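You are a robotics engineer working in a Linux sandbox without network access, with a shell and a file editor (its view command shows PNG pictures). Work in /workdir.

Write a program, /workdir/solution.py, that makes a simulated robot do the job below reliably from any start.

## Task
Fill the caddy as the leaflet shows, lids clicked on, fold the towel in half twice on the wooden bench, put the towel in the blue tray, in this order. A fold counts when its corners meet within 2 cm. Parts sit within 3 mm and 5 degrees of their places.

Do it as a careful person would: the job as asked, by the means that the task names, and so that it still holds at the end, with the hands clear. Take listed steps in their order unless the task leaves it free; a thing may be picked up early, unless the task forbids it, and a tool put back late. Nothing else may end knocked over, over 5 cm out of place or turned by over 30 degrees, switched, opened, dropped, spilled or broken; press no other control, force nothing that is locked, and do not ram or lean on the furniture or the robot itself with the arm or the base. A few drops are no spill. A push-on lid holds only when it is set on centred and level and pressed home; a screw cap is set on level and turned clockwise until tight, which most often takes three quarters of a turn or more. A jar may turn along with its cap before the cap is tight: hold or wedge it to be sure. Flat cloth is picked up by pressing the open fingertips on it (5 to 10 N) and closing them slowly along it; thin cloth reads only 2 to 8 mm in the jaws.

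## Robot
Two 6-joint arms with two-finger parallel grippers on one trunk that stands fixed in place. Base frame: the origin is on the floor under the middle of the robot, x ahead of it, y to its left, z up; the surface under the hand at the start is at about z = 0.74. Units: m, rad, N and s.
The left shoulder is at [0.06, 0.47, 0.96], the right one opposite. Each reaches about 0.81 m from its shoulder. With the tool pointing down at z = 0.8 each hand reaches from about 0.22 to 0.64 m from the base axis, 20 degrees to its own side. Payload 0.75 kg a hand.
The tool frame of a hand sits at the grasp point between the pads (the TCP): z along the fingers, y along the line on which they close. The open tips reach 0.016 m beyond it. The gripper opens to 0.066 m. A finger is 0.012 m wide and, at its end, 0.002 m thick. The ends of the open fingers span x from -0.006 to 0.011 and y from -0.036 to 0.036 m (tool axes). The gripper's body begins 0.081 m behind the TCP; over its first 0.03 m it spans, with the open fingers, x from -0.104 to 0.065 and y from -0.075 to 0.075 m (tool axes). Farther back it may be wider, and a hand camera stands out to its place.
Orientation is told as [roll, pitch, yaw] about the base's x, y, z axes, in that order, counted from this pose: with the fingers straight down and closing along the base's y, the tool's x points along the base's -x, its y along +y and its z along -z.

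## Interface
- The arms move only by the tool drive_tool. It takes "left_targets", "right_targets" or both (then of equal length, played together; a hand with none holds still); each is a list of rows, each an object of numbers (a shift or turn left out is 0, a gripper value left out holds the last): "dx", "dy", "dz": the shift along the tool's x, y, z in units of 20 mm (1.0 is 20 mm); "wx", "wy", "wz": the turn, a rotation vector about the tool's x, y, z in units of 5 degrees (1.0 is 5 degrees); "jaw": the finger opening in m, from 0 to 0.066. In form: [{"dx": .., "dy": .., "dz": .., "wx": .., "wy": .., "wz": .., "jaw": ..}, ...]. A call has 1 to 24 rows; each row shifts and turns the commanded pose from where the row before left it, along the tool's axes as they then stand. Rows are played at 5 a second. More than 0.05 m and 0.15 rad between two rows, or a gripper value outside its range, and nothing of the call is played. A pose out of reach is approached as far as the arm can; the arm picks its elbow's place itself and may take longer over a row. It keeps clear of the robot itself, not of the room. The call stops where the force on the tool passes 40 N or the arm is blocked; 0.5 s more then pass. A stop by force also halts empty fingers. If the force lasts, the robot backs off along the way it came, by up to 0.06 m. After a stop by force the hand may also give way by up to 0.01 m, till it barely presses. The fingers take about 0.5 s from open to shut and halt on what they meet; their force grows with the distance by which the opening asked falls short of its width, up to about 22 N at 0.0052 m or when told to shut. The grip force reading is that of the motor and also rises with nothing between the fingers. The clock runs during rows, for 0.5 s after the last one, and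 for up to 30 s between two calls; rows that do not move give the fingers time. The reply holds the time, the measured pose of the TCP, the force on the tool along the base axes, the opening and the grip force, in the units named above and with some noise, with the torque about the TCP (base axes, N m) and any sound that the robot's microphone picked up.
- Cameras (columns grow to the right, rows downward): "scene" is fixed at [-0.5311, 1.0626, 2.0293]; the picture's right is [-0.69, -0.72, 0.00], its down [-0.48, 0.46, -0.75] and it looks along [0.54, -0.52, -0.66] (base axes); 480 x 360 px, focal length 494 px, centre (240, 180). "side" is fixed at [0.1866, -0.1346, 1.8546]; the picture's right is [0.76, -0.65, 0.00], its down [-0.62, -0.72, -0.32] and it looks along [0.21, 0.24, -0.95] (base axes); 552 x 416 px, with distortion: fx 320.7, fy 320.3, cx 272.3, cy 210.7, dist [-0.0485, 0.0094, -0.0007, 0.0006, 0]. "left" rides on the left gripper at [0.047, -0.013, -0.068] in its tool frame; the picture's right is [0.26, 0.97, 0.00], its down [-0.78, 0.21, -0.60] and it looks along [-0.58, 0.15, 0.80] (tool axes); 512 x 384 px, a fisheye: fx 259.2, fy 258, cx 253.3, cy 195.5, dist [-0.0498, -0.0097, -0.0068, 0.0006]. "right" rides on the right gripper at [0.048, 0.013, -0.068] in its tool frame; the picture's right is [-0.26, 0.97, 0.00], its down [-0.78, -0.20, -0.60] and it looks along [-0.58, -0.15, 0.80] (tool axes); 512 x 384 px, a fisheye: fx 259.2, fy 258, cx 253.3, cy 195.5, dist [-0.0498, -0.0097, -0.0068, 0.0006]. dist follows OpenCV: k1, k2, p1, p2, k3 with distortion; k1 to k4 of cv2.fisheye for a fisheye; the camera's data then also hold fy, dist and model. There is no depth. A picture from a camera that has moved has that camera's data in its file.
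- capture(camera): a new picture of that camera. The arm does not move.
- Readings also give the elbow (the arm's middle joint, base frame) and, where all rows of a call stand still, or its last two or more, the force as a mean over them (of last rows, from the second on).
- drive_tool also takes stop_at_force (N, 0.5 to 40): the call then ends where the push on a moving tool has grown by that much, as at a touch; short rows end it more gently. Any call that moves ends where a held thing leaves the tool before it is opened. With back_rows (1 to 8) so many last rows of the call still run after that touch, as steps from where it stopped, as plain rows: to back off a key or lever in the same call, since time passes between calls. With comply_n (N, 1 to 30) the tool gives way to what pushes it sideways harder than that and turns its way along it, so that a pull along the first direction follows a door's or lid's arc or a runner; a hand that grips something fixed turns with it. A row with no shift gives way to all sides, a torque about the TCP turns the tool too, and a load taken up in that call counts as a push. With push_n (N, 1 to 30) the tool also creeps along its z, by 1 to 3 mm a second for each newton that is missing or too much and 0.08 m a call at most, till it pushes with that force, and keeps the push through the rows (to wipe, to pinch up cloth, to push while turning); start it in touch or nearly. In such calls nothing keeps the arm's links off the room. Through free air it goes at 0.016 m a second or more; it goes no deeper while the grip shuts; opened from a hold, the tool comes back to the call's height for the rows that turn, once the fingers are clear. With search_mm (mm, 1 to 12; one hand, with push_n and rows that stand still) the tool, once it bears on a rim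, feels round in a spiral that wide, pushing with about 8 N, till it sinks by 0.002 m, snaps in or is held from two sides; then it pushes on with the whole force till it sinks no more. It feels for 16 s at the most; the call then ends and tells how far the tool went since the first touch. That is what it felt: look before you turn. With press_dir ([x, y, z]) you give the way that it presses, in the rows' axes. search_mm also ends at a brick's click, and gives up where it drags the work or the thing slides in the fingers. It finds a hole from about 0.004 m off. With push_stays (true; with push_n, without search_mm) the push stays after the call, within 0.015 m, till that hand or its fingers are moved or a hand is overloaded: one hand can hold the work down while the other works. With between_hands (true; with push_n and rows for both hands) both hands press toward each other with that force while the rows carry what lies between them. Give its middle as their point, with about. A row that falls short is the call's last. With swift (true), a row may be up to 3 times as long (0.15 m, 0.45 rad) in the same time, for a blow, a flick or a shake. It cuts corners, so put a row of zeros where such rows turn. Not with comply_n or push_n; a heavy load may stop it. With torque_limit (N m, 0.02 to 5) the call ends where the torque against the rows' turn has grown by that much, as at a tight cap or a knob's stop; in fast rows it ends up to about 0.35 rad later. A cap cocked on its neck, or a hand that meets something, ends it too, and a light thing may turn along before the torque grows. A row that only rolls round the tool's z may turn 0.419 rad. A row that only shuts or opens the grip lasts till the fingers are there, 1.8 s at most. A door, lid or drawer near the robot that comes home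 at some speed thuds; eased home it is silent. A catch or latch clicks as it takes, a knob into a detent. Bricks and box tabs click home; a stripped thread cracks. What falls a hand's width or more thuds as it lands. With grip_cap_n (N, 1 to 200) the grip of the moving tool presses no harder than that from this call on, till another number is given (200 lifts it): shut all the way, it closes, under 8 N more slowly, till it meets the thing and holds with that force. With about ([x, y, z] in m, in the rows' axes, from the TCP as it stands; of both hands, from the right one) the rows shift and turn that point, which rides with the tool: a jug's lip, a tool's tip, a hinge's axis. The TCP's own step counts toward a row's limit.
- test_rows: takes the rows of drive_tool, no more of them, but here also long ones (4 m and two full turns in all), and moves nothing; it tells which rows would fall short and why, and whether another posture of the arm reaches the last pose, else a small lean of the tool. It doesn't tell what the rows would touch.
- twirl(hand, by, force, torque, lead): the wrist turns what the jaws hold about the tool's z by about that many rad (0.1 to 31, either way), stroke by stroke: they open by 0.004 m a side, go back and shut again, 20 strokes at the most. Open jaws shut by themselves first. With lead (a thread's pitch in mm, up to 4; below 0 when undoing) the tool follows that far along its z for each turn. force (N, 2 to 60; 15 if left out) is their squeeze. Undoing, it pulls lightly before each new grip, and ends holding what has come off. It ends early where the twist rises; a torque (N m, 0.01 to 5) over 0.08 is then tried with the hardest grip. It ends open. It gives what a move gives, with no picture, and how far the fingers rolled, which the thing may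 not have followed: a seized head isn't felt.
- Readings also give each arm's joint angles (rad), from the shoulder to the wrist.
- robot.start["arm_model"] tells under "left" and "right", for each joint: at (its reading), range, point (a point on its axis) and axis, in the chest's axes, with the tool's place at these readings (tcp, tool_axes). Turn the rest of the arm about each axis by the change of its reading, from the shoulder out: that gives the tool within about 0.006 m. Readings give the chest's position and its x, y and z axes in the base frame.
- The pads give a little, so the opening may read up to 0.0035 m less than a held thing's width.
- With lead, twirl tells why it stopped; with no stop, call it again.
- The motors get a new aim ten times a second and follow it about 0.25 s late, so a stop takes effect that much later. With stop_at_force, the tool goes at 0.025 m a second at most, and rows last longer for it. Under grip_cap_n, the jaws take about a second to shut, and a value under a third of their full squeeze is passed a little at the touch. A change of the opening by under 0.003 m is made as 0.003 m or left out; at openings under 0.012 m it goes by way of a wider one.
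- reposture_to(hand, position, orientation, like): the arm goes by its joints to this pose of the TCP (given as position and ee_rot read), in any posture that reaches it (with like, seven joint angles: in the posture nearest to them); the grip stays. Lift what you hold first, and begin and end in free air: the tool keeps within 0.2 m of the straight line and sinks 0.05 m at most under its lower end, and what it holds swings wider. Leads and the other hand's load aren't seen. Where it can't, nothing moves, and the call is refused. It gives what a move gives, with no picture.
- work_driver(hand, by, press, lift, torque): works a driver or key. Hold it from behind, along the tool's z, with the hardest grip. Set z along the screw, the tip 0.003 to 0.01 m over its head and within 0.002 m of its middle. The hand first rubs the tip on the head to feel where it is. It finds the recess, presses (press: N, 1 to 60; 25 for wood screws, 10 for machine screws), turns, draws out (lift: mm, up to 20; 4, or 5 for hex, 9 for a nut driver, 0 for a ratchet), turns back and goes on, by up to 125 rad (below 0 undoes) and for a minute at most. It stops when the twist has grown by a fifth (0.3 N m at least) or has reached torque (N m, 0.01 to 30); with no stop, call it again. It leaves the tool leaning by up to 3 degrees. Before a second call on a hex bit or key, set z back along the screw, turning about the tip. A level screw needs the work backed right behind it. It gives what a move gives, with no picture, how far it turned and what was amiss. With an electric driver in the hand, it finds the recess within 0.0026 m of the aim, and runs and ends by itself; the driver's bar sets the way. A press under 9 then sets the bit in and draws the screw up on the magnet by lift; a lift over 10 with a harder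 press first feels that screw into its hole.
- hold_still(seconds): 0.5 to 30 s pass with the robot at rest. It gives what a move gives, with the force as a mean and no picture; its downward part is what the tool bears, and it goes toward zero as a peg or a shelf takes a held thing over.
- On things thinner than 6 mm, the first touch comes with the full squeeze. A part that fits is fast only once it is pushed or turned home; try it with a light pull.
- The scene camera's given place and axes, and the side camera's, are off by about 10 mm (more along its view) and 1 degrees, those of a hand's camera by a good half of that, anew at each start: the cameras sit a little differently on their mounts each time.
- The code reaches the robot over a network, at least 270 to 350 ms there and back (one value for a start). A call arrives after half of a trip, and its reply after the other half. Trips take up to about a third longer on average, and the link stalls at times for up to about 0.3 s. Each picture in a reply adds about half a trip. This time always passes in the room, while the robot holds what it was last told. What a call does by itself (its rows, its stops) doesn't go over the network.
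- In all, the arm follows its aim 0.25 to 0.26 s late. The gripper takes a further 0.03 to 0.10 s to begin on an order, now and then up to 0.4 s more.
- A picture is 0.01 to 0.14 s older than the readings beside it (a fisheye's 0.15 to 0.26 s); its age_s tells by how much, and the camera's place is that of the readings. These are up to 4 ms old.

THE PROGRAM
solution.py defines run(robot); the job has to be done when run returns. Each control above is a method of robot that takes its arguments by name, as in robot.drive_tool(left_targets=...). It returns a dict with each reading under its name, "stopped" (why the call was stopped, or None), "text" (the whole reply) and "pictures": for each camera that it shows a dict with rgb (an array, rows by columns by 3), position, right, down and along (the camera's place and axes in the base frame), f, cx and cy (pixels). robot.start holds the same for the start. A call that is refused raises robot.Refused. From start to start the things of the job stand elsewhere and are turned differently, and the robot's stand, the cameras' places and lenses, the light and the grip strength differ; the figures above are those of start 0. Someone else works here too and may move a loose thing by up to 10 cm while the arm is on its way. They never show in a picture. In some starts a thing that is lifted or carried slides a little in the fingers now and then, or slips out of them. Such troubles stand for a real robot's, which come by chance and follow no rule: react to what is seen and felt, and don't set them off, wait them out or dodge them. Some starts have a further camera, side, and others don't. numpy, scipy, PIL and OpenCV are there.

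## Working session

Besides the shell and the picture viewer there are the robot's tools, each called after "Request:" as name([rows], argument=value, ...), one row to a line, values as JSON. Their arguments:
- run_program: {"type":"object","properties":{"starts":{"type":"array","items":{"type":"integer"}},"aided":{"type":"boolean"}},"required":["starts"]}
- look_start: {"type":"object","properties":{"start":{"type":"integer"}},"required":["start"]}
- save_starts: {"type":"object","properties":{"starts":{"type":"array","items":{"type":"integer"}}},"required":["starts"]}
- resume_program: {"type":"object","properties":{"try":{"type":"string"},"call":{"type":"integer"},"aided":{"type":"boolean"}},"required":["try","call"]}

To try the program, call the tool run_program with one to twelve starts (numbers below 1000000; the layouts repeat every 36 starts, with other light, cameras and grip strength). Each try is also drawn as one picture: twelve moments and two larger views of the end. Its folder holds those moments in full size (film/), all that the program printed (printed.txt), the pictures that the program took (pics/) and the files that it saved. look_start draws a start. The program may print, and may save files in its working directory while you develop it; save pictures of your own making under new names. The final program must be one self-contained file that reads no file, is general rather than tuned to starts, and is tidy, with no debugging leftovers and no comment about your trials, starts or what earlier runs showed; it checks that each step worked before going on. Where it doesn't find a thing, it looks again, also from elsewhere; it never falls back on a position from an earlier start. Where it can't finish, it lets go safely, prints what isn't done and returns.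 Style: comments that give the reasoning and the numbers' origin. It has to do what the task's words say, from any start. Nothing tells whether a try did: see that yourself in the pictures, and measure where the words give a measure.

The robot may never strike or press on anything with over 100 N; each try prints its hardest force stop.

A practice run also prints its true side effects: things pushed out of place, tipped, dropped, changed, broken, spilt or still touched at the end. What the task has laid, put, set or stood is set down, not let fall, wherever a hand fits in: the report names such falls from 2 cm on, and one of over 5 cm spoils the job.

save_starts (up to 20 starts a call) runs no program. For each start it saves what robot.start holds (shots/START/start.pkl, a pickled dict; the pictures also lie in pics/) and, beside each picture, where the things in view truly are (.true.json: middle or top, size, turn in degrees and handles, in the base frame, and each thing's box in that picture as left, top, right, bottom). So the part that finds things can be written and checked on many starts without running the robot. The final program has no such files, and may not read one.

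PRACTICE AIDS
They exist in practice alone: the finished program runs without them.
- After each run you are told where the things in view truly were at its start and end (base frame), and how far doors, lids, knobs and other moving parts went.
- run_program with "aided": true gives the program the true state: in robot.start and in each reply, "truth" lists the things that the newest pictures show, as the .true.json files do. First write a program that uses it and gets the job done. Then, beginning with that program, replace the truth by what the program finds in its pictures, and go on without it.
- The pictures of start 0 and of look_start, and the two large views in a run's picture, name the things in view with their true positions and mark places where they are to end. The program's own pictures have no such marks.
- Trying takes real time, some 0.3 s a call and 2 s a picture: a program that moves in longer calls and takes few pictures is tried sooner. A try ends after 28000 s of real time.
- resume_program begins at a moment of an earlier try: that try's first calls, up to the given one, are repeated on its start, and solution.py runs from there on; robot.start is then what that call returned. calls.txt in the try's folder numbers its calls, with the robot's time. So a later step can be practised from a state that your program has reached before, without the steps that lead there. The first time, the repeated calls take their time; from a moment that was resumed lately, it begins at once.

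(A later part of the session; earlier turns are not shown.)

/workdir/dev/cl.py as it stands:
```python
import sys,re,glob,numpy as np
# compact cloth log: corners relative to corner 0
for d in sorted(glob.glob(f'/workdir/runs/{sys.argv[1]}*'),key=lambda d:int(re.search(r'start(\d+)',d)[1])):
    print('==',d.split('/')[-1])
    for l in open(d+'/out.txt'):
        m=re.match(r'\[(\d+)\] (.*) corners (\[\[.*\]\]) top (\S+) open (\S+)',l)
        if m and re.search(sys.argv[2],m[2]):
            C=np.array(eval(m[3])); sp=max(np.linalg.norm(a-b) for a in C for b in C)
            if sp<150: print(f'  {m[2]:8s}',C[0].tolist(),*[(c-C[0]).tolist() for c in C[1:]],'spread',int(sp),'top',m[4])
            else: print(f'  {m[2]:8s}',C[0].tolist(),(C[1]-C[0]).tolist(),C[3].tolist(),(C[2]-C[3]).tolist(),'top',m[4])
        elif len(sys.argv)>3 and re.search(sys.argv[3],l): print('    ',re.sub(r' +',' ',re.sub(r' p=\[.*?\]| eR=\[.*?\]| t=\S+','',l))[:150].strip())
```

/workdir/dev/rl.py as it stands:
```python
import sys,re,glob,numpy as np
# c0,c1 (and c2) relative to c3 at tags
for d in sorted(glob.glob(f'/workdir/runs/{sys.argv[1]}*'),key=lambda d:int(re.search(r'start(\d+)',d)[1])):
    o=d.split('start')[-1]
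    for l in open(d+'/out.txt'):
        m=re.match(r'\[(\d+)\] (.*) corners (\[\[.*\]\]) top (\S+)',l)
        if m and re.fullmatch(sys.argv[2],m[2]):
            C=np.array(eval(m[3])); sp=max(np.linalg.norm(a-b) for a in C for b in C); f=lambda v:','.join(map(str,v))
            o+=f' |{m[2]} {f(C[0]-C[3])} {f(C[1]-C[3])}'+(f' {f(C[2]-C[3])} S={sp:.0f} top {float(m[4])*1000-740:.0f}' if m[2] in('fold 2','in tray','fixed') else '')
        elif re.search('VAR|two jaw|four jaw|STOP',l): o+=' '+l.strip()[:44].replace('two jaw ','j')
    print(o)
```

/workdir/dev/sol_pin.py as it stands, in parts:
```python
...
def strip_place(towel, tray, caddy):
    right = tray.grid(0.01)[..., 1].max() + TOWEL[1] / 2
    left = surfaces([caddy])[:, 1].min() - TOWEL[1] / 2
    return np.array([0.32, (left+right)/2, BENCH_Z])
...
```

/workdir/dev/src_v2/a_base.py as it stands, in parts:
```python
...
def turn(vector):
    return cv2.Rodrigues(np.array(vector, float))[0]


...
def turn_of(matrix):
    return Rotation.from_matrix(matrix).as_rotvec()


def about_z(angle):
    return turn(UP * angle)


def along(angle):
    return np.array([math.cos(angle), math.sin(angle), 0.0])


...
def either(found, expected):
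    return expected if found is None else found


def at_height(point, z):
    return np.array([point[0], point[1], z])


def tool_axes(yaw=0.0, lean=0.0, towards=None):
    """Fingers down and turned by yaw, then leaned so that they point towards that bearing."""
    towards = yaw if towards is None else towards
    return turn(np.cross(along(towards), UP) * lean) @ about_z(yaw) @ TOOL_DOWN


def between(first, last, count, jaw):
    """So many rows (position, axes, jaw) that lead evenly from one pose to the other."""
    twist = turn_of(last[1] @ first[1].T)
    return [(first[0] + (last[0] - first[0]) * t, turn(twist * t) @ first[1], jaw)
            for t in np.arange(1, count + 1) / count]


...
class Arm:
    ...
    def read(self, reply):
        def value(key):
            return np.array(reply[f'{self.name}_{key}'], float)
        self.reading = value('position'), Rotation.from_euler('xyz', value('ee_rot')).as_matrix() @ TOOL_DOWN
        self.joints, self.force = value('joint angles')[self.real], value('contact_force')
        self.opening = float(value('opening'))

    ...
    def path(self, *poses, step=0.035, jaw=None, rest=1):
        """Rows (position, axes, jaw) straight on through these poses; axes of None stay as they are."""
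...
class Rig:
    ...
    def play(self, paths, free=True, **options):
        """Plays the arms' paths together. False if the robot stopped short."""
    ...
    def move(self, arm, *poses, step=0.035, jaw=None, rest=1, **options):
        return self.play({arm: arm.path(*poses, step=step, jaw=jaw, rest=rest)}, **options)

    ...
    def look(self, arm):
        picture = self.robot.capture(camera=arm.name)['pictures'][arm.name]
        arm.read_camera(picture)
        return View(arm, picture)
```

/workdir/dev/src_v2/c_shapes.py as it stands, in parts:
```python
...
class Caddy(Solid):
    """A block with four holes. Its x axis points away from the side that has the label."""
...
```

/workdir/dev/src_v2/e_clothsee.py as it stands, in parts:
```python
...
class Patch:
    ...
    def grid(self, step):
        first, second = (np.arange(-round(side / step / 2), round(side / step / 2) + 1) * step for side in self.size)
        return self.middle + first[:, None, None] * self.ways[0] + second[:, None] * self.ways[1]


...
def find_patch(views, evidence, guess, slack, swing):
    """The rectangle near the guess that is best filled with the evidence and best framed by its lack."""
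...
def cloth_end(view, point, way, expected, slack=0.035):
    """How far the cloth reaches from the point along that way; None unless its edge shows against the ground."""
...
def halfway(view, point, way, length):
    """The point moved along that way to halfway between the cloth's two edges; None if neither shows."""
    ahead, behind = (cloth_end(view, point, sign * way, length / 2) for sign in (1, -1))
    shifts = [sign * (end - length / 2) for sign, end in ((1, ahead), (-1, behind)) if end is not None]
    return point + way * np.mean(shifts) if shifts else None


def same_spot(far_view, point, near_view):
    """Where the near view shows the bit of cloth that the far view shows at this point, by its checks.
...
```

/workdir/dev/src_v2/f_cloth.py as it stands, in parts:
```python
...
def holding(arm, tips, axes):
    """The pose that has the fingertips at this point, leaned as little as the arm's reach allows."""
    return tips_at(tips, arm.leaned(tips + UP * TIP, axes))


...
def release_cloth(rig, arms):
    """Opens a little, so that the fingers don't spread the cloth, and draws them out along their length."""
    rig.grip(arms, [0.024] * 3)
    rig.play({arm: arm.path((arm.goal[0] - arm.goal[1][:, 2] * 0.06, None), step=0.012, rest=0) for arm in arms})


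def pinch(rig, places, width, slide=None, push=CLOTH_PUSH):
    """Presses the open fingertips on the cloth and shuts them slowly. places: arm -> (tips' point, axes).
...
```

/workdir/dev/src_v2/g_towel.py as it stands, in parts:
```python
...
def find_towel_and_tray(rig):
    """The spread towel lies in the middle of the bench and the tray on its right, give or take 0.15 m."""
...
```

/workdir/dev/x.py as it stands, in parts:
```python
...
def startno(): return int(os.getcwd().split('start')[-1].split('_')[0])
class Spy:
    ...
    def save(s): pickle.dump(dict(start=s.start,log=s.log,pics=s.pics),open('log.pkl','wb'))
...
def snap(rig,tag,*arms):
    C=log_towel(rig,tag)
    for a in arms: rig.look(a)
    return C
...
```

Request:
run_program(starts=[116,117,118,119,120,121,122,123], aided=true)

```text
start 116: the program ran to its end; ended at 154 s after 86 calls; force stops 0; side effects: none; picture: runs/050_start116/film.png
truly, at the start (base frame, m): topping caddy middle [0.323, 0.341, 0.755], turned -92.0 degrees; syrup bottle middle [0.457, 0.288, 0.799], turned -13.0 degrees; oil bottle middle [0.354, 0.463, 0.799], turned 172.0 degrees; sugar shaker middle [0.677, 0.442, 0.772], turned -91.0 degrees; cocoa shaker middle [0.67, 0.264, 0.772], turned -142.0 degrees; bottle lid middle [0.579, 0.365, 0.757], turned 149.0 degrees; bottle lid middle [0.54, 0.428, 0.757], turned -177.0 degrees; shaker lid middle [0.598, 0.258, 0.747], turned -77.0 degrees; shaker lid middle [0.526, 0.294, 0.747], turned -20.0 degrees; towel middle [0.442, -0.055, 0.741], its own corners [[0.281, -0.292, 0.741], [0.599, -0.289, 0.741], [0.596, 0.173, 0.741], [0.279, 0.17, 0.743]], 100% lying open; wooden bench top [0.56, -0.05, 0.74], turned -90.0 degrees;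 blue tray top [0.415, -0.415, 0.745], turned -90.0 degrees; topping set leaflet middle [0.755, -0.025, 0.873], turned -90.0 degrees
truly, at the end (base frame, m): topping caddy middle [0.323, 0.341, 0.755], turned -92.0 degrees; syrup bottle middle [0.457, 0.288, 0.799], turned -13.0 degrees; oil bottle middle [0.354, 0.463, 0.799], turned 172.0 degrees; sugar shaker middle [0.677, 0.442, 0.772], turned -91.0 degrees; cocoa shaker middle [0.67, 0.264, 0.772], turned -142.0 degrees; bottle lid middle [0.579, 0.365, 0.757], turned 149.0 degrees; bottle lid middle [0.54, 0.428, 0.757], turned -177.0 degrees; shaker lid middle [0.598, 0.258, 0.747], turned -77.0 degrees; shaker lid middle [0.526, 0.294, 0.747], turned -20.0 degrees; towel middle [0.372, -0.423, 0.752], its own corners [[0.429, -0.312, 0.767], [0.433, -0.312, 0.765], [0.431, -0.318, 0.748], [0.431, -0.318, 0.746]], 24% lying open; wooden bench top [0.56, -0.05, 0.74], turned -90.0 degrees; blue tray top [0.415, -0.415, 0.745], turned -90.0 degrees; blue tray middle [0.415, -0.415, 0.755], turned -90.0 degrees

start 117: the program ran to its end; ended at 203 s after 112 calls; force stops 0; side effects: none; picture: runs/050_start117/film.png
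truly, at the start (base frame, m): topping caddy middle [0.35, 0.377, 0.755], turned -94.0 degrees; syrup bottle middle [0.649, 0.343, 0.799], turned -70.0 degrees; oil bottle middle [0.756, 0.324, 0.799], turned 28.0 degrees; sugar shaker middle [0.663, 0.493, 0.772], turned 134.0 degrees; cocoa shaker middle [0.56, 0.347, 0.772], turned -120.0 degrees; bottle lid middle [0.509, 0.447, 0.757], turned -65.0 degrees; bottle lid middle [0.38, 0.505, 0.757], turned 33.0 degrees; shaker lid middle [0.573, 0.502, 0.747], turned 99.0 degrees; shaker lid middle [0.669, 0.417, 0.747], turned 65.0 degrees; towel middle [0.412, 0.053, 0.741], its own corners [[0.262, -0.191, 0.741], [0.579, -0.173, 0.741], [0.556, 0.288, 0.741], [0.239, 0.27, 0.743]], 100% lying open; wooden bench top [0.56, 0.05, 0.74], turned -90.0 degrees; blue tray top [0.415, -0.315, 0.745], turned -90.0 degrees; blue tray middle [0.415, -0.315, 0.755], turned -90.0 degrees; topping set leaflet middle [0.74, 0.025, 0.873], turned -96.0 degrees
truly, at the end (base frame, m): topping caddy middle [0.308, 0.417, 0.755], turned -92.0 degrees; syrup bottle middle [0.649, 0.343, 0.799], turned -70.0 degrees; oil bottle middle [0.756, 0.324, 0.799], turned 28.0 degrees; sugar shaker middle [0.663, 0.493, 0.772], turned 134.0 degrees; cocoa shaker middle [0.56, 0.347, 0.772], turned -120.0 degrees; bottle lid middle [0.509, 0.447, 0.757], turned -65.0 degrees; bottle lid middle [0.38, 0.505, 0.757], turned 33.0 degrees; shaker lid middle [0.573, 0.502, 0.747], turned 99.0 degrees; shaker lid middle [0.669, 0.417, 0.747], turned 65.0 degrees; towel middle [0.4, -0.33, 0.755], its own corners [[0.489, -0.242, 0.75], [0.466, -0.212, 0.765], [0.467, -0.23, 0.748], [0.464, -0.23, 0.746]], 25% lying open; wooden bench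 top [0.56, 0.05, 0.74], turned -90.0 degrees; blue tray top [0.415, -0.315, 0.745], turned -90.0 degrees; blue tray middle [0.415, -0.315, 0.755], turned -90.0 degrees

start 118: the program ran to its end; ended at 150 s after 86 calls; force stops 0; side effects: none; picture: runs/050_start118/film.png
truly, at the start (base frame, m): topping caddy middle [0.344, 0.381, 0.755], turned -89.0 degrees; syrup bottle middle [0.622, 0.553, 0.799], turned -117.0 degrees; oil bottle middle [0.527, 0.478, 0.799], turned -162.0 degrees; sugar shaker middle [0.756, 0.357, 0.772], turned -90.0 degrees; cocoa shaker middle [0.289, 0.494, 0.772], turned 179.0 degrees; bottle lid middle [0.462, 0.433, 0.757], turned 74.0 degrees; bottle lid middle [0.424, 0.561, 0.757], turned -68.0 degrees; shaker lid middle [0.623, 0.374, 0.747], turned -172.0 degrees; shaker lid middle [0.522, 0.363, 0.747], turned -49.0 degrees; towel middle [0.437, 0.049, 0.741], its own corners [[0.265, -0.179, 0.741], [0.582, -0.192, 0.741], [0.602, 0.269, 0.741], [0.286, 0.282, 0.743]], 100% lying open; wooden bench top [0.56, 0.05, 0.74], turned -90.0 degrees; blue tray top [0.415, -0.315, 0.745], turned -90.0 degrees; blue tray middle [0.415, -0.315, 0.755], turned -90.0 degrees; topping set leaflet middle [0.752, 0.073, 0.873], turned -93.0 degrees
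truly, at the end (base frame, m): topping caddy middle [0.344, 0.381, 0.755], turned -89.0 degrees; syrup bottle middle [0.622, 0.553, 0.799], turned -117.0 degrees; oil bottle middle [0.527, 0.478, 0.799], turned -162.0 degrees; sugar shaker middle [0.756, 0.357, 0.772], turned -90.0 degrees; cocoa shaker middle [0.289, 0.494, 0.772], turned 179.0 degrees; bottle lid middle [0.462, 0.433, 0.757], turned 74.0 degrees; bottle lid middle [0.424, 0.561, 0.757], turned -68.0 degrees; shaker lid middle [0.623, 0.374, 0.747], turned -172.0 degrees; shaker lid middle [0.522, 0.363, 0.747], turned -49.0 degrees; towel middle [0.38, -0.322, 0.752], its own corners [[0.458, -0.224, 0.748], [0.452, -0.212, 0.748], [0.449, -0.216, 0.747], [0.449, -0.218, 0.746]], 25% lying open; wooden bench top [0.56, 0.05, 0.74], turned -90.0 degrees; blue tray top [0.415, -0.315, 0.745], turned -90.0 degrees; blue tray middle [0.415, -0.315, 0.755], turned -90.0 degrees

start 119: the program ran to its end; ended at 152 s after 86 calls; force stops 0; side effects: none; picture: runs/050_start119/film.png
truly, at the start (base frame, m): topping caddy middle [0.332, 0.395, 0.755], turned -107.0 degrees; syrup bottle middle [0.571, 0.603, 0.799], turned 38.0 degrees; oil bottle middle [0.457, 0.571, 0.799], turned 133.0 degrees; sugar shaker middle [0.752, 0.38, 0.772], turned -169.0 degrees; cocoa shaker middle [0.62, 0.339, 0.772], turned 77.0 degrees; bottle lid middle [0.458, 0.346, 0.757], turned 145.0 degrees; bottle lid middle [0.357, 0.581, 0.757], turned 43.0 degrees; shaker lid middle [0.52, 0.402, 0.747], turned -9.0 degrees; shaker lid middle [0.547, 0.507, 0.747], turned -1.0 degrees; towel middle [0.422, 0.062, 0.741], its own corners [[0.271, -0.181, 0.741], [0.588, -0.165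, 0.741], [0.567, 0.296, 0.741], [0.251, 0.281, 0.743]], 100% lying open; wooden bench top [0.56, 0.05, 0.74], turned -90.0 degrees; blue tray top [0.415, -0.315, 0.745], turned -90.0 degrees; blue tray middle [0.415, -0.315, 0.755], turned -90.0 degrees
truly, at the end (base frame, m): topping caddy middle [0.332, 0.395, 0.755], turned -107.0 degrees; syrup bottle middle [0.571, 0.603, 0.799], turned 38.0 degrees; oil bottle middle [0.457, 0.571, 0.799], turned 133.0 degrees; sugar shaker middle [0.752, 0.38, 0.772], turned -169.0 degrees; cocoa shaker middle [0.62, 0.339, 0.772], turned 77.0 degrees; bottle lid middle [0.458, 0.346, 0.757], turned 145.0 degrees; bottle lid middle [0.357, 0.581, 0.757], turned 43.0 degrees; shaker lid middle [0.52, 0.402, 0.747], turned -9.0 degrees; shaker lid middle [0.547, 0.507, 0.747], turned -1.0 degrees; towel middle [0.373, -0.332, 0.754], its own corners [[0.449, -0.232, 0.749], [0.429, -0.224, 0.752], [0.443, -0.224, 0.748], [0.442, -0.223, 0.746]], 24% lying open; wooden bench top [0.56, 0.05, 0.74], turned -90.0 degrees; blue tray top [0.415, -0.315, 0.745], turned -90.0 degrees; blue tray middle [0.415, -0.315, 0.755], turned -90.0 degrees

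start 120: the program ran to its end; ended at 150 s after 86 calls; force stops 0; side effects: none; picture: runs/050_start120/film.png
truly, at the start (base frame, m): topping caddy middle [0.33, 0.365, 0.755], turned -96.0 degrees; syrup bottle middle [0.433, 0.57, 0.799], turned 118.0 degrees; oil bottle middle [0.586, 0.399, 0.799], turned -176.0 degrees; sugar shaker middle [0.578, 0.47, 0.772], turned 111.0 degrees; cocoa shaker middle [0.659, 0.399, 0.772], turned 175.0 degrees; bottle lid middle [0.553, 0.531, 0.757], turned 92.0 degrees; bottle lid middle [0.645, 0.511, 0.757], turned 141.0 degrees; shaker lid middle [0.475, 0.349, 0.747], turned 81.0 degrees; shaker lid middle [0.453, 0.484, 0.747], turned 155.0 degrees; towel middle [0.46, 0.046, 0.741], its own corners [[0.288, -0.183, 0.741], [0.605, -0.195, 0.741], [0.625, 0.266, 0.741], [0.309, 0.279, 0.743]], 100% lying open; wooden bench top [0.56, 0.05, 0.74], turned -90.0 degrees; blue tray top [0.415, -0.315, 0.745], turned -90.0 degrees; blue tray middle [0.415, -0.315, 0.755], turned -90.0 degrees
truly, at the end (base frame, m): topping caddy middle [0.33, 0.365, 0.755], turned -96.0 degrees; syrup bottle middle [0.433, 0.57, 0.799], turned 118.0 degrees; oil bottle middle [0.586, 0.399, 0.799], turned -176.0 degrees; sugar shaker middle [0.578, 0.47, 0.772], turned 111.0 degrees; cocoa shaker middle [0.659, 0.399, 0.772], turned 175.0 degrees; bottle lid middle [0.553, 0.531, 0.757], turned 92.0 degrees; bottle lid middle [0.645, 0.511, 0.757], turned 141.0 degrees; shaker lid middle [0.475, 0.349, 0.747], turned 81.0 degrees; shaker lid middle [0.453, 0.484, 0.747], turned 155.0 degrees; towel middle [0.382, -0.331, 0.754], its own corners [[0.47, -0.238, 0.751], [0.458, -0.219, 0.752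], [0.454, -0.227, 0.748], [0.452, -0.229, 0.746]], 25% lying open; wooden bench top [0.56, 0.05, 0.74], turned -90.0 degrees; blue tray top [0.415, -0.316, 0.745], turned -90.0 degrees; blue tray middle [0.415, -0.316, 0.755], turned -90.0 degrees

start 121: the program ran to its end; ended at 154 s after 86 calls; force stops 0; side effects: none; picture: runs/050_start121/film.png
truly, at the start (base frame, m): topping caddy middle [0.33, 0.331, 0.755], turned -93.0 degrees; syrup bottle middle [0.556, 0.423, 0.799], turned 130.0 degrees; oil bottle middle [0.536, 0.333, 0.799], turned -5.0 degrees; sugar shaker middle [0.644, 0.312, 0.772], turned 138.0 degrees; cocoa shaker middle [0.443, 0.445, 0.772], turned 108.0 degrees; bottle lid middle [0.591, 0.505, 0.757], turned 90.0 degrees; bottle lid middle [0.525, 0.277, 0.757], turned -73.0 degrees; shaker lid middle [0.415, 0.518, 0.747], turned 128.0 degrees; shaker lid middle [0.75, 0.416, 0.747], turned -46.0 degrees; towel middle [0.452, 0.004, 0.741], its own corners [[0.286, -0.229, 0.741], [0.604, -0.233, 0.741], [0.611, 0.229, 0.741], [0.294, 0.232, 0.743]], 100% lying open; wooden bench top [0.56, 0.0, 0.74], turned -90.0 degrees; blue tray top [0.415, -0.365, 0.745], turned -90.0 degrees
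truly, at the end (base frame, m): topping caddy middle [0.33, 0.331, 0.755], turned -93.0 degrees; syrup bottle middle [0.556, 0.423, 0.799], turned 130.0 degrees; oil bottle middle [0.536, 0.333, 0.799], turned -5.0 degrees; sugar shaker middle [0.644, 0.312, 0.772], turned 138.0 degrees; cocoa shaker middle [0.443, 0.445, 0.772], turned 108.0 degrees; bottle lid middle [0.591, 0.505, 0.757], turned 90.0 degrees; bottle lid middle [0.525, 0.277, 0.757], turned -73.0 degrees; shaker lid middle [0.415, 0.518, 0.747], turned 128.0 degrees; shaker lid middle [0.75, 0.416, 0.747], turned -46.0 degrees; towel middle [0.376, -0.373, 0.753], its own corners [[0.419, -0.272, 0.757], [0.426, -0.266, 0.761], [0.429, -0.262, 0.766], [0.428, -0.262, 0.762]], 25% lying open; wooden bench top [0.56, 0.0, 0.74], turned -90.0 degrees; blue tray top [0.415, -0.365, 0.745], turned -90.0 degrees; blue tray middle [0.415, -0.365, 0.755], turned -90.0 degrees

start 122: the program ran to its end; ended at 178 s after 103 calls; force stops 0; side effects: none; picture: runs/050_start122/film.png
truly, at the start (base frame, m): topping caddy middle [0.382, 0.345, 0.755], turned -90.0 degrees; syrup bottle middle [0.469, 0.53, 0.799], turned 178.0 degrees; oil bottle middle [0.76, 0.368, 0.799], turned -123.0 degrees; sugar shaker middle [0.554, 0.474, 0.772], turned 30.0 degrees; cocoa shaker middle [0.592, 0.276, 0.772], turned 137.0 degrees; bottle lid middle [0.621, 0.542, 0.757], turned 48.0 degrees; bottle lid middle [0.678, 0.386, 0.757], turned -85.0 degrees; shaker lid middle [0.578, 0.36, 0.747], turned -102.0 degrees; shaker lid middle [0.503, 0.364, 0.747], turned 42.0 degrees; towel middle [0.519, -0.004, 0.741], its own corners [[0.362, -0.243, 0.741], [0.679, -0.235, 0.741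], [0.67, 0.226, 0.741], [0.353, 0.218, 0.743]], 100% lying open; wooden bench top [0.61, 0.0, 0.74], turned -90.0 degrees; blue tray top [0.465, -0.365, 0.745], turned -90.0 degrees; blue tray middle [0.465, -0.365, 0.755], turned -90.0 degrees
truly, at the end (base frame, m): topping caddy middle [0.382, 0.345, 0.755], turned -90.0 degrees; syrup bottle middle [0.469, 0.53, 0.799], turned 178.0 degrees; oil bottle middle [0.76, 0.368, 0.799], turned -123.0 degrees; sugar shaker middle [0.554, 0.474, 0.772], turned 30.0 degrees; cocoa shaker middle [0.592, 0.276, 0.772], turned 137.0 degrees; bottle lid middle [0.621, 0.542, 0.757], turned 48.0 degrees; bottle lid middle [0.678, 0.386, 0.757], turned -85.0 degrees; shaker lid middle [0.578, 0.36, 0.747], turned -102.0 degrees; shaker lid middle [0.503, 0.364, 0.747], turned 42.0 degrees; towel middle [0.451, -0.063, 0.747], its own corners [[0.469, -0.187, 0.756], [0.509, 0.076, 0.744], [0.52, 0.06, 0.743], [0.505, 0.075, 0.741]], 31% lying open; wooden bench top [0.61, 0.0, 0.74], turned -90.0 degrees; blue tray top [0.465, -0.365, 0.745], turned -90.0 degrees; blue tray middle [0.465, -0.365, 0.755], turned -90.0 degrees; topping set leaflet middle [0.825, 0.013, 0.873], turned -91.0 degrees

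start 123: the program ran to its end; ended at 179 s after 97 calls; force stops 0; side effects: none; picture: runs/050_start123/film.png
truly, at the start (base frame, m): topping caddy middle [0.325, 0.448, 0.755], turned -98.0 degrees; syrup bottle middle [0.672, 0.39, 0.799], turned -124.0 degrees; oil bottle middle [0.606, 0.315, 0.799], turned 103.0 degrees; sugar shaker middle [0.412, 0.592, 0.772], turned -36.0 degrees; cocoa shaker middle [0.658, 0.511, 0.772], turned -104.0 degrees; bottle lid middle [0.438, 0.326, 0.757], turned 146.0 degrees; bottle lid middle [0.448, 0.445, 0.757], turned -27.0 degrees; shaker lid middle [0.521, 0.329, 0.747], turned 93.0 degrees; shaker lid middle [0.573, 0.467, 0.747], turned 134.0 degrees; towel middle [0.452, 0.054, 0.741], its own corners [[0.286, -0.179, 0.741], [0.604, -0.183, 0.741], [0.611, 0.279, 0.741], [0.294, 0.282, 0.743]], 100% lying open; wooden bench top [0.56, 0.05, 0.74], turned -90.0 degrees; blue tray top [0.415, -0.315, 0.745], turned -90.0 degrees; blue tray middle [0.415, -0.315, 0.755], turned -90.0 degrees
truly, at the end (base frame, m): topping caddy middle [0.325, 0.448, 0.755], turned -98.0 degrees; syrup bottle middle [0.672, 0.39, 0.799], turned -124.0 degrees; oil bottle middle [0.606, 0.315, 0.799], turned 103.0 degrees; sugar shaker middle [0.412, 0.592, 0.772], turned -36.0 degrees; cocoa shaker middle [0.658, 0.511, 0.772], turned -104.0 degrees; bottle lid middle [0.438, 0.326, 0.757], turned 146.0 degrees; bottle lid middle [0.448, 0.445, 0.757], turned -27.0 degrees; shaker lid middle [0.521, 0.329, 0.747], turned 93.0 degrees; shaker lid middle [0.573, 0.467, 0.747], turned 134.0 degrees; towel middle [0.37, -0.326, 0.755], its own corners [[0.409, -0.237, 0.772], [0.415, -0.21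, 0.765], [0.418, -0.211, 0.748], [0.418, -0.21, 0.746]], 23% lying open; wooden bench top [0.56, 0.05, 0.74], turned -90.0 degrees; blue tray top [0.415, -0.314, 0.745], turned -90.0 degrees; blue tray middle [0.415, -0.314, 0.755], turned -90.0 degrees
```

```bash
cd /workdir; python dev/rl.py 050 "r\d|fold 2|in tray"; python dev/cl.py 050 "fold 1" | grep -v ==
```

```text
116 VAR 0.066 0.041 j0.0036 |r1 -29,-54,31 -9,-36,42 |r2 -13,-61,21 5,-28,29 |fold 2 -11,36,1 9,22,1 1,5,1 S=38 top 32 four jaw 0.0031 trail 0.20200000000000007 |in tray -2,6,21 2,6,19 0,0,2 S=22 top 55
117 VAR 0.066 0.048 j0.0065 j0.003 |r1 -7,-69,14 -14,-78,29 |r2 -1,-65,7 5,-69,6 |fold 2 6,-3,10 9,23,5 3,0,2 S=27 top 36 four jaw 0.0027 trail 0.19900000000000007 |in tray 25,-12,4 2,18,19 3,0,2 S=41 top 58
118 VAR 0.066 0.041 j0.0027 |r1 -37,-16,45 -50,-1,26 |r2 -44,-7,36 -51,5,14 |fold 2 -18,9,9 -35,14,2 0,6,1 S=38 top 30 four jaw 0.003 trail 0.19200000000000006 |in tray 9,-6,2 3,6,2 0,2,1 S=13 top 51
119 VAR 0.066 0.048 j0.0048 |r1 -3,-57,8 -18,-54,11 |r2 6,-30,24 -10,-22,34 |fold 2 5,4,9 -10,12,4 1,1,2 S=18 top 25 four jaw 0.0034 trail 0.19900000000000007 |in tray 7,-9,3 -13,-1,6 1,-1,2 S=22 top 65
120 VAR 0.066 0.041 j0.0046 |r1 -11,-51,13 -7,-53,14 |r2 -8,-40,26 1,-1,34 |fold 2 -4,15,8 3,18,6 2,4,2 S=19 top 30 four jaw 0.0032 trail 0.19600000000000006 |in tray 18,-9,5 6,10,6 2,2,2 S=22 top 56
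121 VAR 0.066 0.048 j0.005 |r1 -5,-61,15 -1,-63,17 |r2 -5,-62,7 2,-4,26 |fold 2 -6,-9,23 2,6,4 1,5,1 S=27 top 36 four jaw 0.0026 trail 0.19800000000000004 |in tray -9,-10,-5 -2,-4,-1 1,0,4 S=17 top 53
122 VAR 0.066 0.041 j0.0066 j0.0095 j0.0088 |r1 -40,-273,13 2,-26,44 |r2 -41,-273,12 -5,-6,9 |fold 2 -36,-262,15 4,1,3 15,-15,2 S=266 top 37 STOP the folded towel cannot be picked up
123 VAR 0.066 0.048 j0.0068 j0.0033 |r1 -26,-62,11 -22,-60,24 |r2 -21,-63,7 -12,-59,7 |fold 2 -21,-10,28 -6,31,8 0,5,1 S=48 top 37 four jaw 0.0023 trail 0.19600000000000006 |in tray -9,-27,26 -3,0,19 0,-1,2 S=39 top 63
  fold 1   [448, -279, 741] [9, 4, 0] [458, 180, 741] [1, 6, 1] top 0.756
  fold 1   [457, -189, 741] [4, 3, 1] [468, 270, 741] [3, 2, 2] top 0.756
  fold 1   [440, -181, 741] [9, 4, 0] [461, 278, 741] [0, 6, 1] top 0.757
  fold 1   [446, -169, 742] [-16, 1, 1] [459, 291, 741] [1, 1, 2] top 0.763
  fold 1   [435, -187, 741] [8, 4, 0] [460, 273, 741] [2, 5, 1] top 0.757
  fold 1   [460, -229, 741] [7, 5, 0] [462, 231, 741] [1, 5, 1] top 0.757
  fold 1   [493, -232, 741] [7, 5, 0] [502, 229, 741] [2, 5, 1] top 0.756
  fold 1   [439, -182, 741] [7, 6, 0] [463, 278, 741] [0, 6, 1] top 0.757
```

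```bash
cd /workdir; cat > dev/sol_peel.py <<'EOF'
exec(open('/workdir/dev/x.py').read())
INSET={'left':0.032,'right':0.026}
def hem_axes(arm,bearing): return tool_axes(bearing-90*DEG,15*DEG,bearing+arm.side*90*DEG)
def pinch_midline(rig, towel):
    ahead, across = towel.ways
    points = {arm: towel.middle + across * arm.side * (TOWEL[1] / 2 - INSET[arm.name]) for arm in rig.arms}
    axes = {arm: hem_axes(arm, towel.bearing) for arm in rig.arms}
    rig.play({arm: arm.path(holding(arm, at_height(points[arm], 0.97), tool_axes(towel.bearing - 90 * DEG)), rest=2) for arm in rig.arms})
    rig.robot.tag='high'
    high = {arm: rig.look(arm) for arm in rig.arms}
    there = find_patch(list(high.values()), cloth_evidence, towel, 0.06, 3 * DEG)
    if there is None or np.linalg.norm(there.middle - towel.middle) > 0.025: return None
    middles = {arm: halfway(high[arm], points[arm], ahead, TOWEL[0]) for arm in rig.arms}
    if all(middle is None for middle in middles.values()): return None
    points = {arm: either(middles[arm], points[arm]) for arm in rig.arms}
    rig.play({arm: arm.path(holding(arm, at_height(points[arm], 0.815), axes[arm]), jaw=PINCH, rest=2) for arm in rig.arms})
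    rig.robot.tag='low'
    low={arm:rig.look(arm) for arm in rig.arms}
    points = {arm: either(same_spot(high[arm], points[arm], low[arm]), points[arm]) for arm in rig.arms}
    for arm in rig.arms:
        out=across*arm.side; e=cloth_end(low[arm],points[arm],out,INSET[arm.name],0.02); print('inset',arm.name,e)
        if e is not None: points[arm]=points[arm]+out*(e-INSET[arm.name])
    return points if pinch(rig, {arm: (points[arm], axes[arm]) for arm in rig.arms}, PINCH) else None
def lay(rig, ends, way, hanging, lean):
    def pose(arm, back, height, share=0.0):
        end, axes = ends[arm]
        return holding(arm, at_height(end + way * back, BENCH_Z + height), turn(np.cross(way, UP) * lean * share) @ axes)
    rig.play({arm: arm.path(pose(arm, hanging + 0.06, hanging + 0.03), step=0.015, rest=6) for arm in ends})
    paths = {}
    for arm in ends:
        stops = [arm.goal, pose(arm, hanging - 0.03, hanging - 0.025), pose(arm, 0.05, 0.045, 0.4), pose(arm, 0, 0.012, 1)]
        paths[arm] = [row for a, b, count in zip(stops, stops[1:], (8, 11, 5)) for row in between(a, b, count, 0.0)]
    rig.play(paths)
def both(rig,caddy,way):
    left,right=rig.arms
    for _ in range(TRIES):
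        towel, tray = find_towel_and_tray(rig)
        points = pinch_midline(rig, towel)
        if points: break
        rig.play({arm: arm.path(holding(arm, at_height(arm.goal[0], 0.97), arm.goal[1])) for arm in rig.arms})
    rig.play({arm: arm.path(holding(arm, at_height(points[arm], 0.905), hem_axes(arm, towel.bearing)), step=0.015, rest=0) for arm in rig.arms})
    half = np.linalg.norm(points[left] - points[right]) / 2 - 0.002
    fold = strip_place(towel, tray, caddy)
    lay(rig, {arm: (fold + [0, arm.side * half, 0], hem_axes(arm, 0.0)) for arm in rig.arms}, AHEAD, 0.14, 25 * DEG)
    snap(rig,'fold 1')
    Y=np.array([0,1.,0])
    yl=min(fold[1]+half,tray.grid(0.01)[...,1].max()+0.05+0.19)
    L=np.array([fold[0],yl,BENCH_Z]); O=L-Y*(0.23-INSET['left']); R=0.23-INSET['right']
    def pose(phi,h,trail,slack=0.012):
        b=(90-phi)*DEG; r=math.sqrt((R-slack)**2-h*h)
        return holding(right,O+along(b)*r+UP*h,turn(np.cross(along(b-90*DEG),UP)*trail*DEG)@tool_axes(b,15*DEG))
    h=0.11; span=math.sqrt((2*half)**2-h*h)-0.012; drawn=fold[1]+half-yl
    la=left.goal[1]; ra=pose(180,h,0)[1]; n=max(8,int(drawn/0.012))
    rows={left:[],right:[]}; r0=right.goal[1]
    for t in np.arange(1,n+1)/n:
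        p=L+Y*drawn*(1-t); z=0.012+(h-0.012)*min(1,t*2)
        rows[left].append((*holding(left,p+UP*0.012,la),0.0))
        rows[right].append((*holding(right,p-Y*(math.sqrt((2*half)**2-z*z)-0.012*z/h)+UP*z,turn(turn_of(ra@r0.T)*min(1,t*2))@r0),0.0))
    rig.play(rows); snap(rig,'drawn',right)
    first,second=way
    rig.move(right,*[pose(*w) for w in first],step=0.012); snap(rig,'p1',right)
    release_cloth(rig,[left])
    rig.move(left,holding(left,at_height(L+[0.06,0.14,0],0.90),tool_axes(-60*DEG)),jaw=OPEN,rest=2); snap(rig,'p2',left)
    rig.move(left,holding(left,at_height(L+[0.08,0.22,0],0.96),tool_axes(-70*DEG)))
    rig.move(right,*[pose(*w) for w in second[:2]],step=0.012); snap(rig,'p3',left)
    rig.move(right,*[pose(*w) for w in second[2:]],step=0.012); snap(rig,'laid',left)
    release_cloth(rig,[right])
    rig.move(right,holding(right,at_height(O+[0.02,0.08,0],0.93),tool_axes(0)),jaw=OPEN,rest=2)
    snap(rig,'fold 2',right)
def run(robot):
    sp=Spy(robot); rig=Rig(sp); n=startno()
    t=[t for t in robot.start['truth'] if 'caddy' in t['name']]
    caddy=Caddy(at_height(t[0]['centre'],.74),about_z((t[0]['yaw']+90)*DEG)) if t else Caddy([0.35,0.4,.74])
    way=[([(170,0.14,0),(150,0.15,0),(130,0.14,0),(110,0.11,5),(90,0.08,10)],[(70,0.065,15),(50,0.055,15),(30,0.045,20,0.006),(15,0.035,20,0.0),(0,0.016,25,0.0)]),
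         ([(170,0.15,0),(150,0.17,0),(125,0.17,0),(100,0.16,0),(80,0.14,5)],[(60,0.115,10),(45,0.09,15),(30,0.065,20,0.006),(15,0.04,20,0.0),(0,0.016,25,0.0)])][n%2]
    print('VAR',n%2)
    try: both(rig,caddy,way)
    except Trouble as e: print('STOP',e)
    finally: sp.save()
EOF
cp dev/sol_peel.py solution.py
```

```text
(no output)
```

Request:
run_program(starts=[124,125,126,127], aided=true)

```text
start 124: the program crashed; ended at 141 s after 77 calls; force stops 0; side effects: none; picture: runs/051_start124/film.png
truly, at the start (base frame, m): topping caddy middle [0.395, 0.37, 0.755], turned -77.0 degrees; syrup bottle middle [0.595, 0.538, 0.799], turned 3.0 degrees; oil bottle middle [0.717, 0.369, 0.799], turned 130.0 degrees; sugar shaker middle [0.703, 0.517, 0.772], turned -125.0 degrees; cocoa shaker middle [0.546, 0.349, 0.772], turned 0.0 degrees; bottle lid middle [0.618, 0.34, 0.757], turned -84.0 degrees; bottle lid middle [0.348, 0.501, 0.757], turned 111.0 degrees; shaker lid middle [0.699, 0.28, 0.747], turned -5.0 degrees; shaker lid middle [0.636, 0.431, 0.747], turned 26.0 degrees; towel middle [0.483, 0.011, 0.741], its own corners [[0.318, -0.223, 0.741], [0.635, -0.225, 0.741], [0.641, 0.236, 0.741], [0.324, 0.239, 0.743]], 100% lying open; wooden bench top [0.61, 0.0, 0.74], turned -90.0 degrees; blue tray top [0.465, -0.365, 0.745], turned -90.0 degrees
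truly, at the end (base frame, m): topping caddy middle [0.395, 0.37, 0.755], turned -77.0 degrees; syrup bottle middle [0.595, 0.538, 0.799], turned 3.0 degrees; oil bottle middle [0.717, 0.369, 0.799], turned 130.0 degrees; sugar shaker middle [0.703, 0.517, 0.772], turned -125.0 degrees; cocoa shaker middle [0.546, 0.349, 0.772], turned 0.0 degrees; bottle lid middle [0.618, 0.34, 0.757], turned -84.0 degrees; bottle lid middle [0.348, 0.501, 0.757], turned 111.0 degrees; shaker lid middle [0.699, 0.28, 0.747], turned -5.0 degrees; shaker lid middle [0.636, 0.431, 0.747], turned 26.0 degrees; towel middle [0.483, 0.011, 0.741], its own corners [[0.318, -0.223, 0.741], [0.635, -0.225, 0.741], [0.641, 0.236, 0.741], [0.324, 0.239, 0.743]], 100% lying open; wooden bench top [0.61, 0.0, 0.74], turned -90.0 degrees; blue tray top [0.465, -0.365, 0.745], turned -90.0 degrees; blue tray middle [0.465, -0.365, 0.755], turned -90.0 degrees; topping set leaflet middle [0.823, 0.014, 0.873], turned -82.0 degrees
Traceback (most recent call last):
  File "solution.py", line 77, in run
    try: both(rig,caddy,way)
         ~~~~^^^^^^^^^^^^^^^
  File "solution.py", line 41, in both
    rig.play({arm: arm.path(holding(arm, at_height(points[arm], 0.905), hem_axes(arm, towel.bearing)), step=0.015, rest=0) for arm in rig.arms})
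                                                   ~~~~~~^^^^^
TypeError: 'NoneType' object is not subscriptable

start 125: the program crashed; ended at 131 s after 77 calls; force stops 0; side effects: none; picture: runs/051_start125/film.png
truly, at the start (base frame, m): topping caddy middle [0.373, 0.384, 0.755], turned -82.0 degrees; syrup bottle middle [0.605, 0.284, 0.799], turned -15.0 degrees; oil bottle middle [0.589, 0.557, 0.799], turned -166.0 degrees; sugar shaker middle [0.513, 0.429, 0.772], turned -67.0 degrees; cocoa shaker middle [0.497, 0.338, 0.772], turned -167.0 degrees; bottle lid middle [0.439, 0.496, 0.757], turned -174.0 degrees; bottle lid middle [0.701, 0.42, 0.757], turned 179.0 degrees; shaker lid middle [0.627, 0.463, 0.747], turned -107.0 degrees; shaker lid middle [0.684, 0.34, 0.747], turned 74.0 degrees; towel middle [0.518, -0.002, 0.741], its own corners [[0.361, -0.241, 0.741], [0.678, -0.233, 0.741], [0.669, 0.228, 0.741], [0.352, 0.221, 0.743]], 100% lying open; wooden bench top [0.61, 0.0, 0.74], turned -90.0 degrees; blue tray top [0.465, -0.365, 0.745], turned -90.0 degrees
truly, at the end (base frame, m): topping caddy middle [0.373, 0.384, 0.755], turned -82.0 degrees; syrup bottle middle [0.605, 0.284, 0.799], turned -15.0 degrees; oil bottle middle [0.589, 0.557, 0.799], turned -166.0 degrees; sugar shaker middle [0.513, 0.429, 0.772], turned -67.0 degrees; cocoa shaker middle [0.497, 0.338, 0.772], turned -167.0 degrees; bottle lid middle [0.439, 0.496, 0.757], turned -174.0 degrees; bottle lid middle [0.701, 0.42, 0.757], turned 179.0 degrees; shaker lid middle [0.627, 0.463, 0.747], turned -107.0 degrees; shaker lid middle [0.684, 0.34, 0.747], turned 74.0 degrees; towel middle [0.518, -0.002, 0.741], its own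 corners [[0.361, -0.241, 0.741], [0.678, -0.233, 0.741], [0.669, 0.228, 0.741], [0.352, 0.221, 0.743]], 100% lying open; wooden bench top [0.61, 0.0, 0.74], turned -90.0 degrees; blue tray top [0.465, -0.365, 0.745], turned -90.0 degrees; blue tray middle [0.465, -0.365, 0.755], turned -90.0 degrees; topping set leaflet middle [0.823, 0.054, 0.873], turned -88.0 degrees
Traceback (most recent call last):
  File "solution.py", line 77, in run
    try: both(rig,caddy,way)
         ~~~~^^^^^^^^^^^^^^^
  File "solution.py", line 41, in both
    rig.play({arm: arm.path(holding(arm, at_height(points[arm], 0.905), hem_axes(arm, towel.bearing)), step=0.015, rest=0) for arm in rig.arms})
                                                   ~~~~~~^^^^^
TypeError: 'NoneType' object is not subscriptable

start 126: the program crashed; ended at 130 s after 77 calls; force stops 0; side effects: none; picture: runs/051_start126/film.png
truly, at the start (base frame, m): topping caddy middle [0.435, 0.334, 0.755], turned -86.0 degrees; syrup bottle middle [0.592, 0.48, 0.799], turned 63.0 degrees; oil bottle middle [0.637, 0.365, 0.799], turned -122.0 degrees; sugar shaker middle [0.791, 0.429, 0.772], turned -93.0 degrees; cocoa shaker middle [0.504, 0.49, 0.772], turned 132.0 degrees; bottle lid middle [0.651, 0.255, 0.757], turned 74.0 degrees; bottle lid middle [0.749, 0.311, 0.757], turned -79.0 degrees; shaker lid middle [0.563, 0.359, 0.747], turned -31.0 degrees; shaker lid middle [0.359, 0.503, 0.747], turned -33.0 degrees; towel middle [0.47, 0.021, 0.741], its own corners [[0.309, -0.215, 0.741], [0.626, -0.213, 0.741], [0.625, 0.249, 0.741], [0.308, 0.246, 0.743]], 100% lying open; wooden bench top [0.61, 0.0, 0.74], turned -90.0 degrees; blue tray top [0.465, -0.365, 0.745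], turned -90.0 degrees; blue tray middle [0.465, -0.365, 0.755], turned -90.0 degrees
truly, at the end (base frame, m): topping caddy middle [0.435, 0.334, 0.755], turned -86.0 degrees; syrup bottle middle [0.592, 0.48, 0.799], turned 63.0 degrees; oil bottle middle [0.637, 0.365, 0.799], turned -122.0 degrees; sugar shaker middle [0.791, 0.429, 0.772], turned -93.0 degrees; cocoa shaker middle [0.504, 0.49, 0.772], turned 132.0 degrees; bottle lid middle [0.651, 0.255, 0.757], turned 74.0 degrees; bottle lid middle [0.749, 0.311, 0.757], turned -79.0 degrees; shaker lid middle [0.563, 0.359, 0.747], turned -31.0 degrees; shaker lid middle [0.359, 0.503, 0.747], turned -33.0 degrees; towel middle [0.47, 0.021, 0.741], its own corners [[0.309, -0.215, 0.741], [0.626, -0.213, 0.741], [0.625, 0.249, 0.741], [0.308, 0.246, 0.743]], 100% lying open; wooden bench top [0.61, 0.0, 0.74], turned -90.0 degrees; blue tray top [0.465, -0.365, 0.745], turned -90.0 degrees; blue tray middle [0.465, -0.365, 0.755], turned -90.0 degrees; topping set leaflet middle [0.832, 0.014, 0.873], turned -86.0 degrees
Traceback (most recent call last):
  File "solution.py", line 77, in run
    try: both(rig,caddy,way)
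         ~~~~^^^^^^^^^^^^^^^
  File "solution.py", line 41, in both
    rig.play({arm: arm.path(holding(arm, at_height(points[arm], 0.905), hem_axes(arm, towel.bearing)), step=0.015, rest=0) for arm in rig.arms})
                                                   ~~~~~~^^^^^
TypeError: 'NoneType' object is not subscriptable

start 127: the program crashed; ended at 134 s after 77 calls; force stops 0; side effects: none; picture: runs/051_start127/film.png
truly, at the start (base frame, m): topping caddy middle [0.329, 0.375, 0.755], turned -96.0 degrees; syrup bottle middle [0.61, 0.355, 0.799], turned 179.0 degrees; oil bottle middle [0.757, 0.494, 0.799], turned -17.0 degrees; sugar shaker middle [0.678, 0.307, 0.772], turned 10.0 degrees; cocoa shaker middle [0.486, 0.392, 0.772], turned 5.0 degrees; bottle lid middle [0.662, 0.441, 0.757], turned 15.0 degrees; bottle lid middle [0.595, 0.446, 0.757], turned 157.0 degrees; shaker lid middle [0.301, 0.545, 0.747], turned 77.0 degrees; shaker lid middle [0.516, 0.494, 0.747], turned -96.0 degrees; towel middle [0.492, 0.062, 0.741], its own corners [[0.35, -0.186, 0.741], [0.666, -0.159, 0.741], [0.629, 0.301, 0.741], [0.313, 0.274, 0.743]], 100% lying open; wooden bench top [0.56, 0.05, 0.74], turned -90.0 degrees; blue tray top [0.415, -0.315, 0.745], turned -90.0 degrees; blue tray middle [0.415, -0.315, 0.755], turned -90.0 degrees; topping set leaflet middle [0.773, 0.015, 0.873], turned -84.0 degrees
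truly, at the end (base frame, m): topping caddy middle [0.329, 0.375, 0.755], turned -96.0 degrees; syrup bottle middle [0.61, 0.355, 0.799], turned 179.0 degrees; oil bottle middle [0.757, 0.494, 0.799], turned -17.0 degrees; sugar shaker middle [0.678, 0.307, 0.772], turned 10.0 degrees; cocoa shaker middle [0.486, 0.392, 0.772], turned 5.0 degrees; bottle lid middle [0.662, 0.441, 0.757], turned 15.0 degrees; bottle lid middle [0.595, 0.446, 0.757], turned 157.0 degrees; shaker lid middle [0.301, 0.545, 0.747], turned 77.0 degrees; shaker lid middle [0.516, 0.494, 0.747], turned -96.0 degrees; towel middle [0.492, 0.062, 0.741], its own corners [[0.35, -0.186, 0.741], [0.666, -0.159, 0.741], [0.629, 0.301, 0.741], [0.313, 0.274, 0.743]], 100% lying open; wooden bench top [0.56, 0.05, 0.74], turned -90.0 degrees; blue tray top [0.415, -0.315, 0.745], turned -90.0 degrees; blue tray middle [0.415, -0.315, 0.755], turned -90.0 degrees; topping set leaflet middle [0.773, 0.015, 0.873], turned -84.0 degrees
Traceback (most recent call last):
  File "solution.py", line 77, in run
    try: both(rig,caddy,way)
         ~~~~^^^^^^^^^^^^^^^
  File "solution.py", line 41, in both
    rig.play({arm: arm.path(holding(arm, at_height(points[arm], 0.905), hem_axes(arm, towel.bearing)), step=0.015, rest=0) for arm in rig.arms})
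                                                   ~~~~~~^^^^^
TypeError: 'NoneType' object is not subscriptable
```

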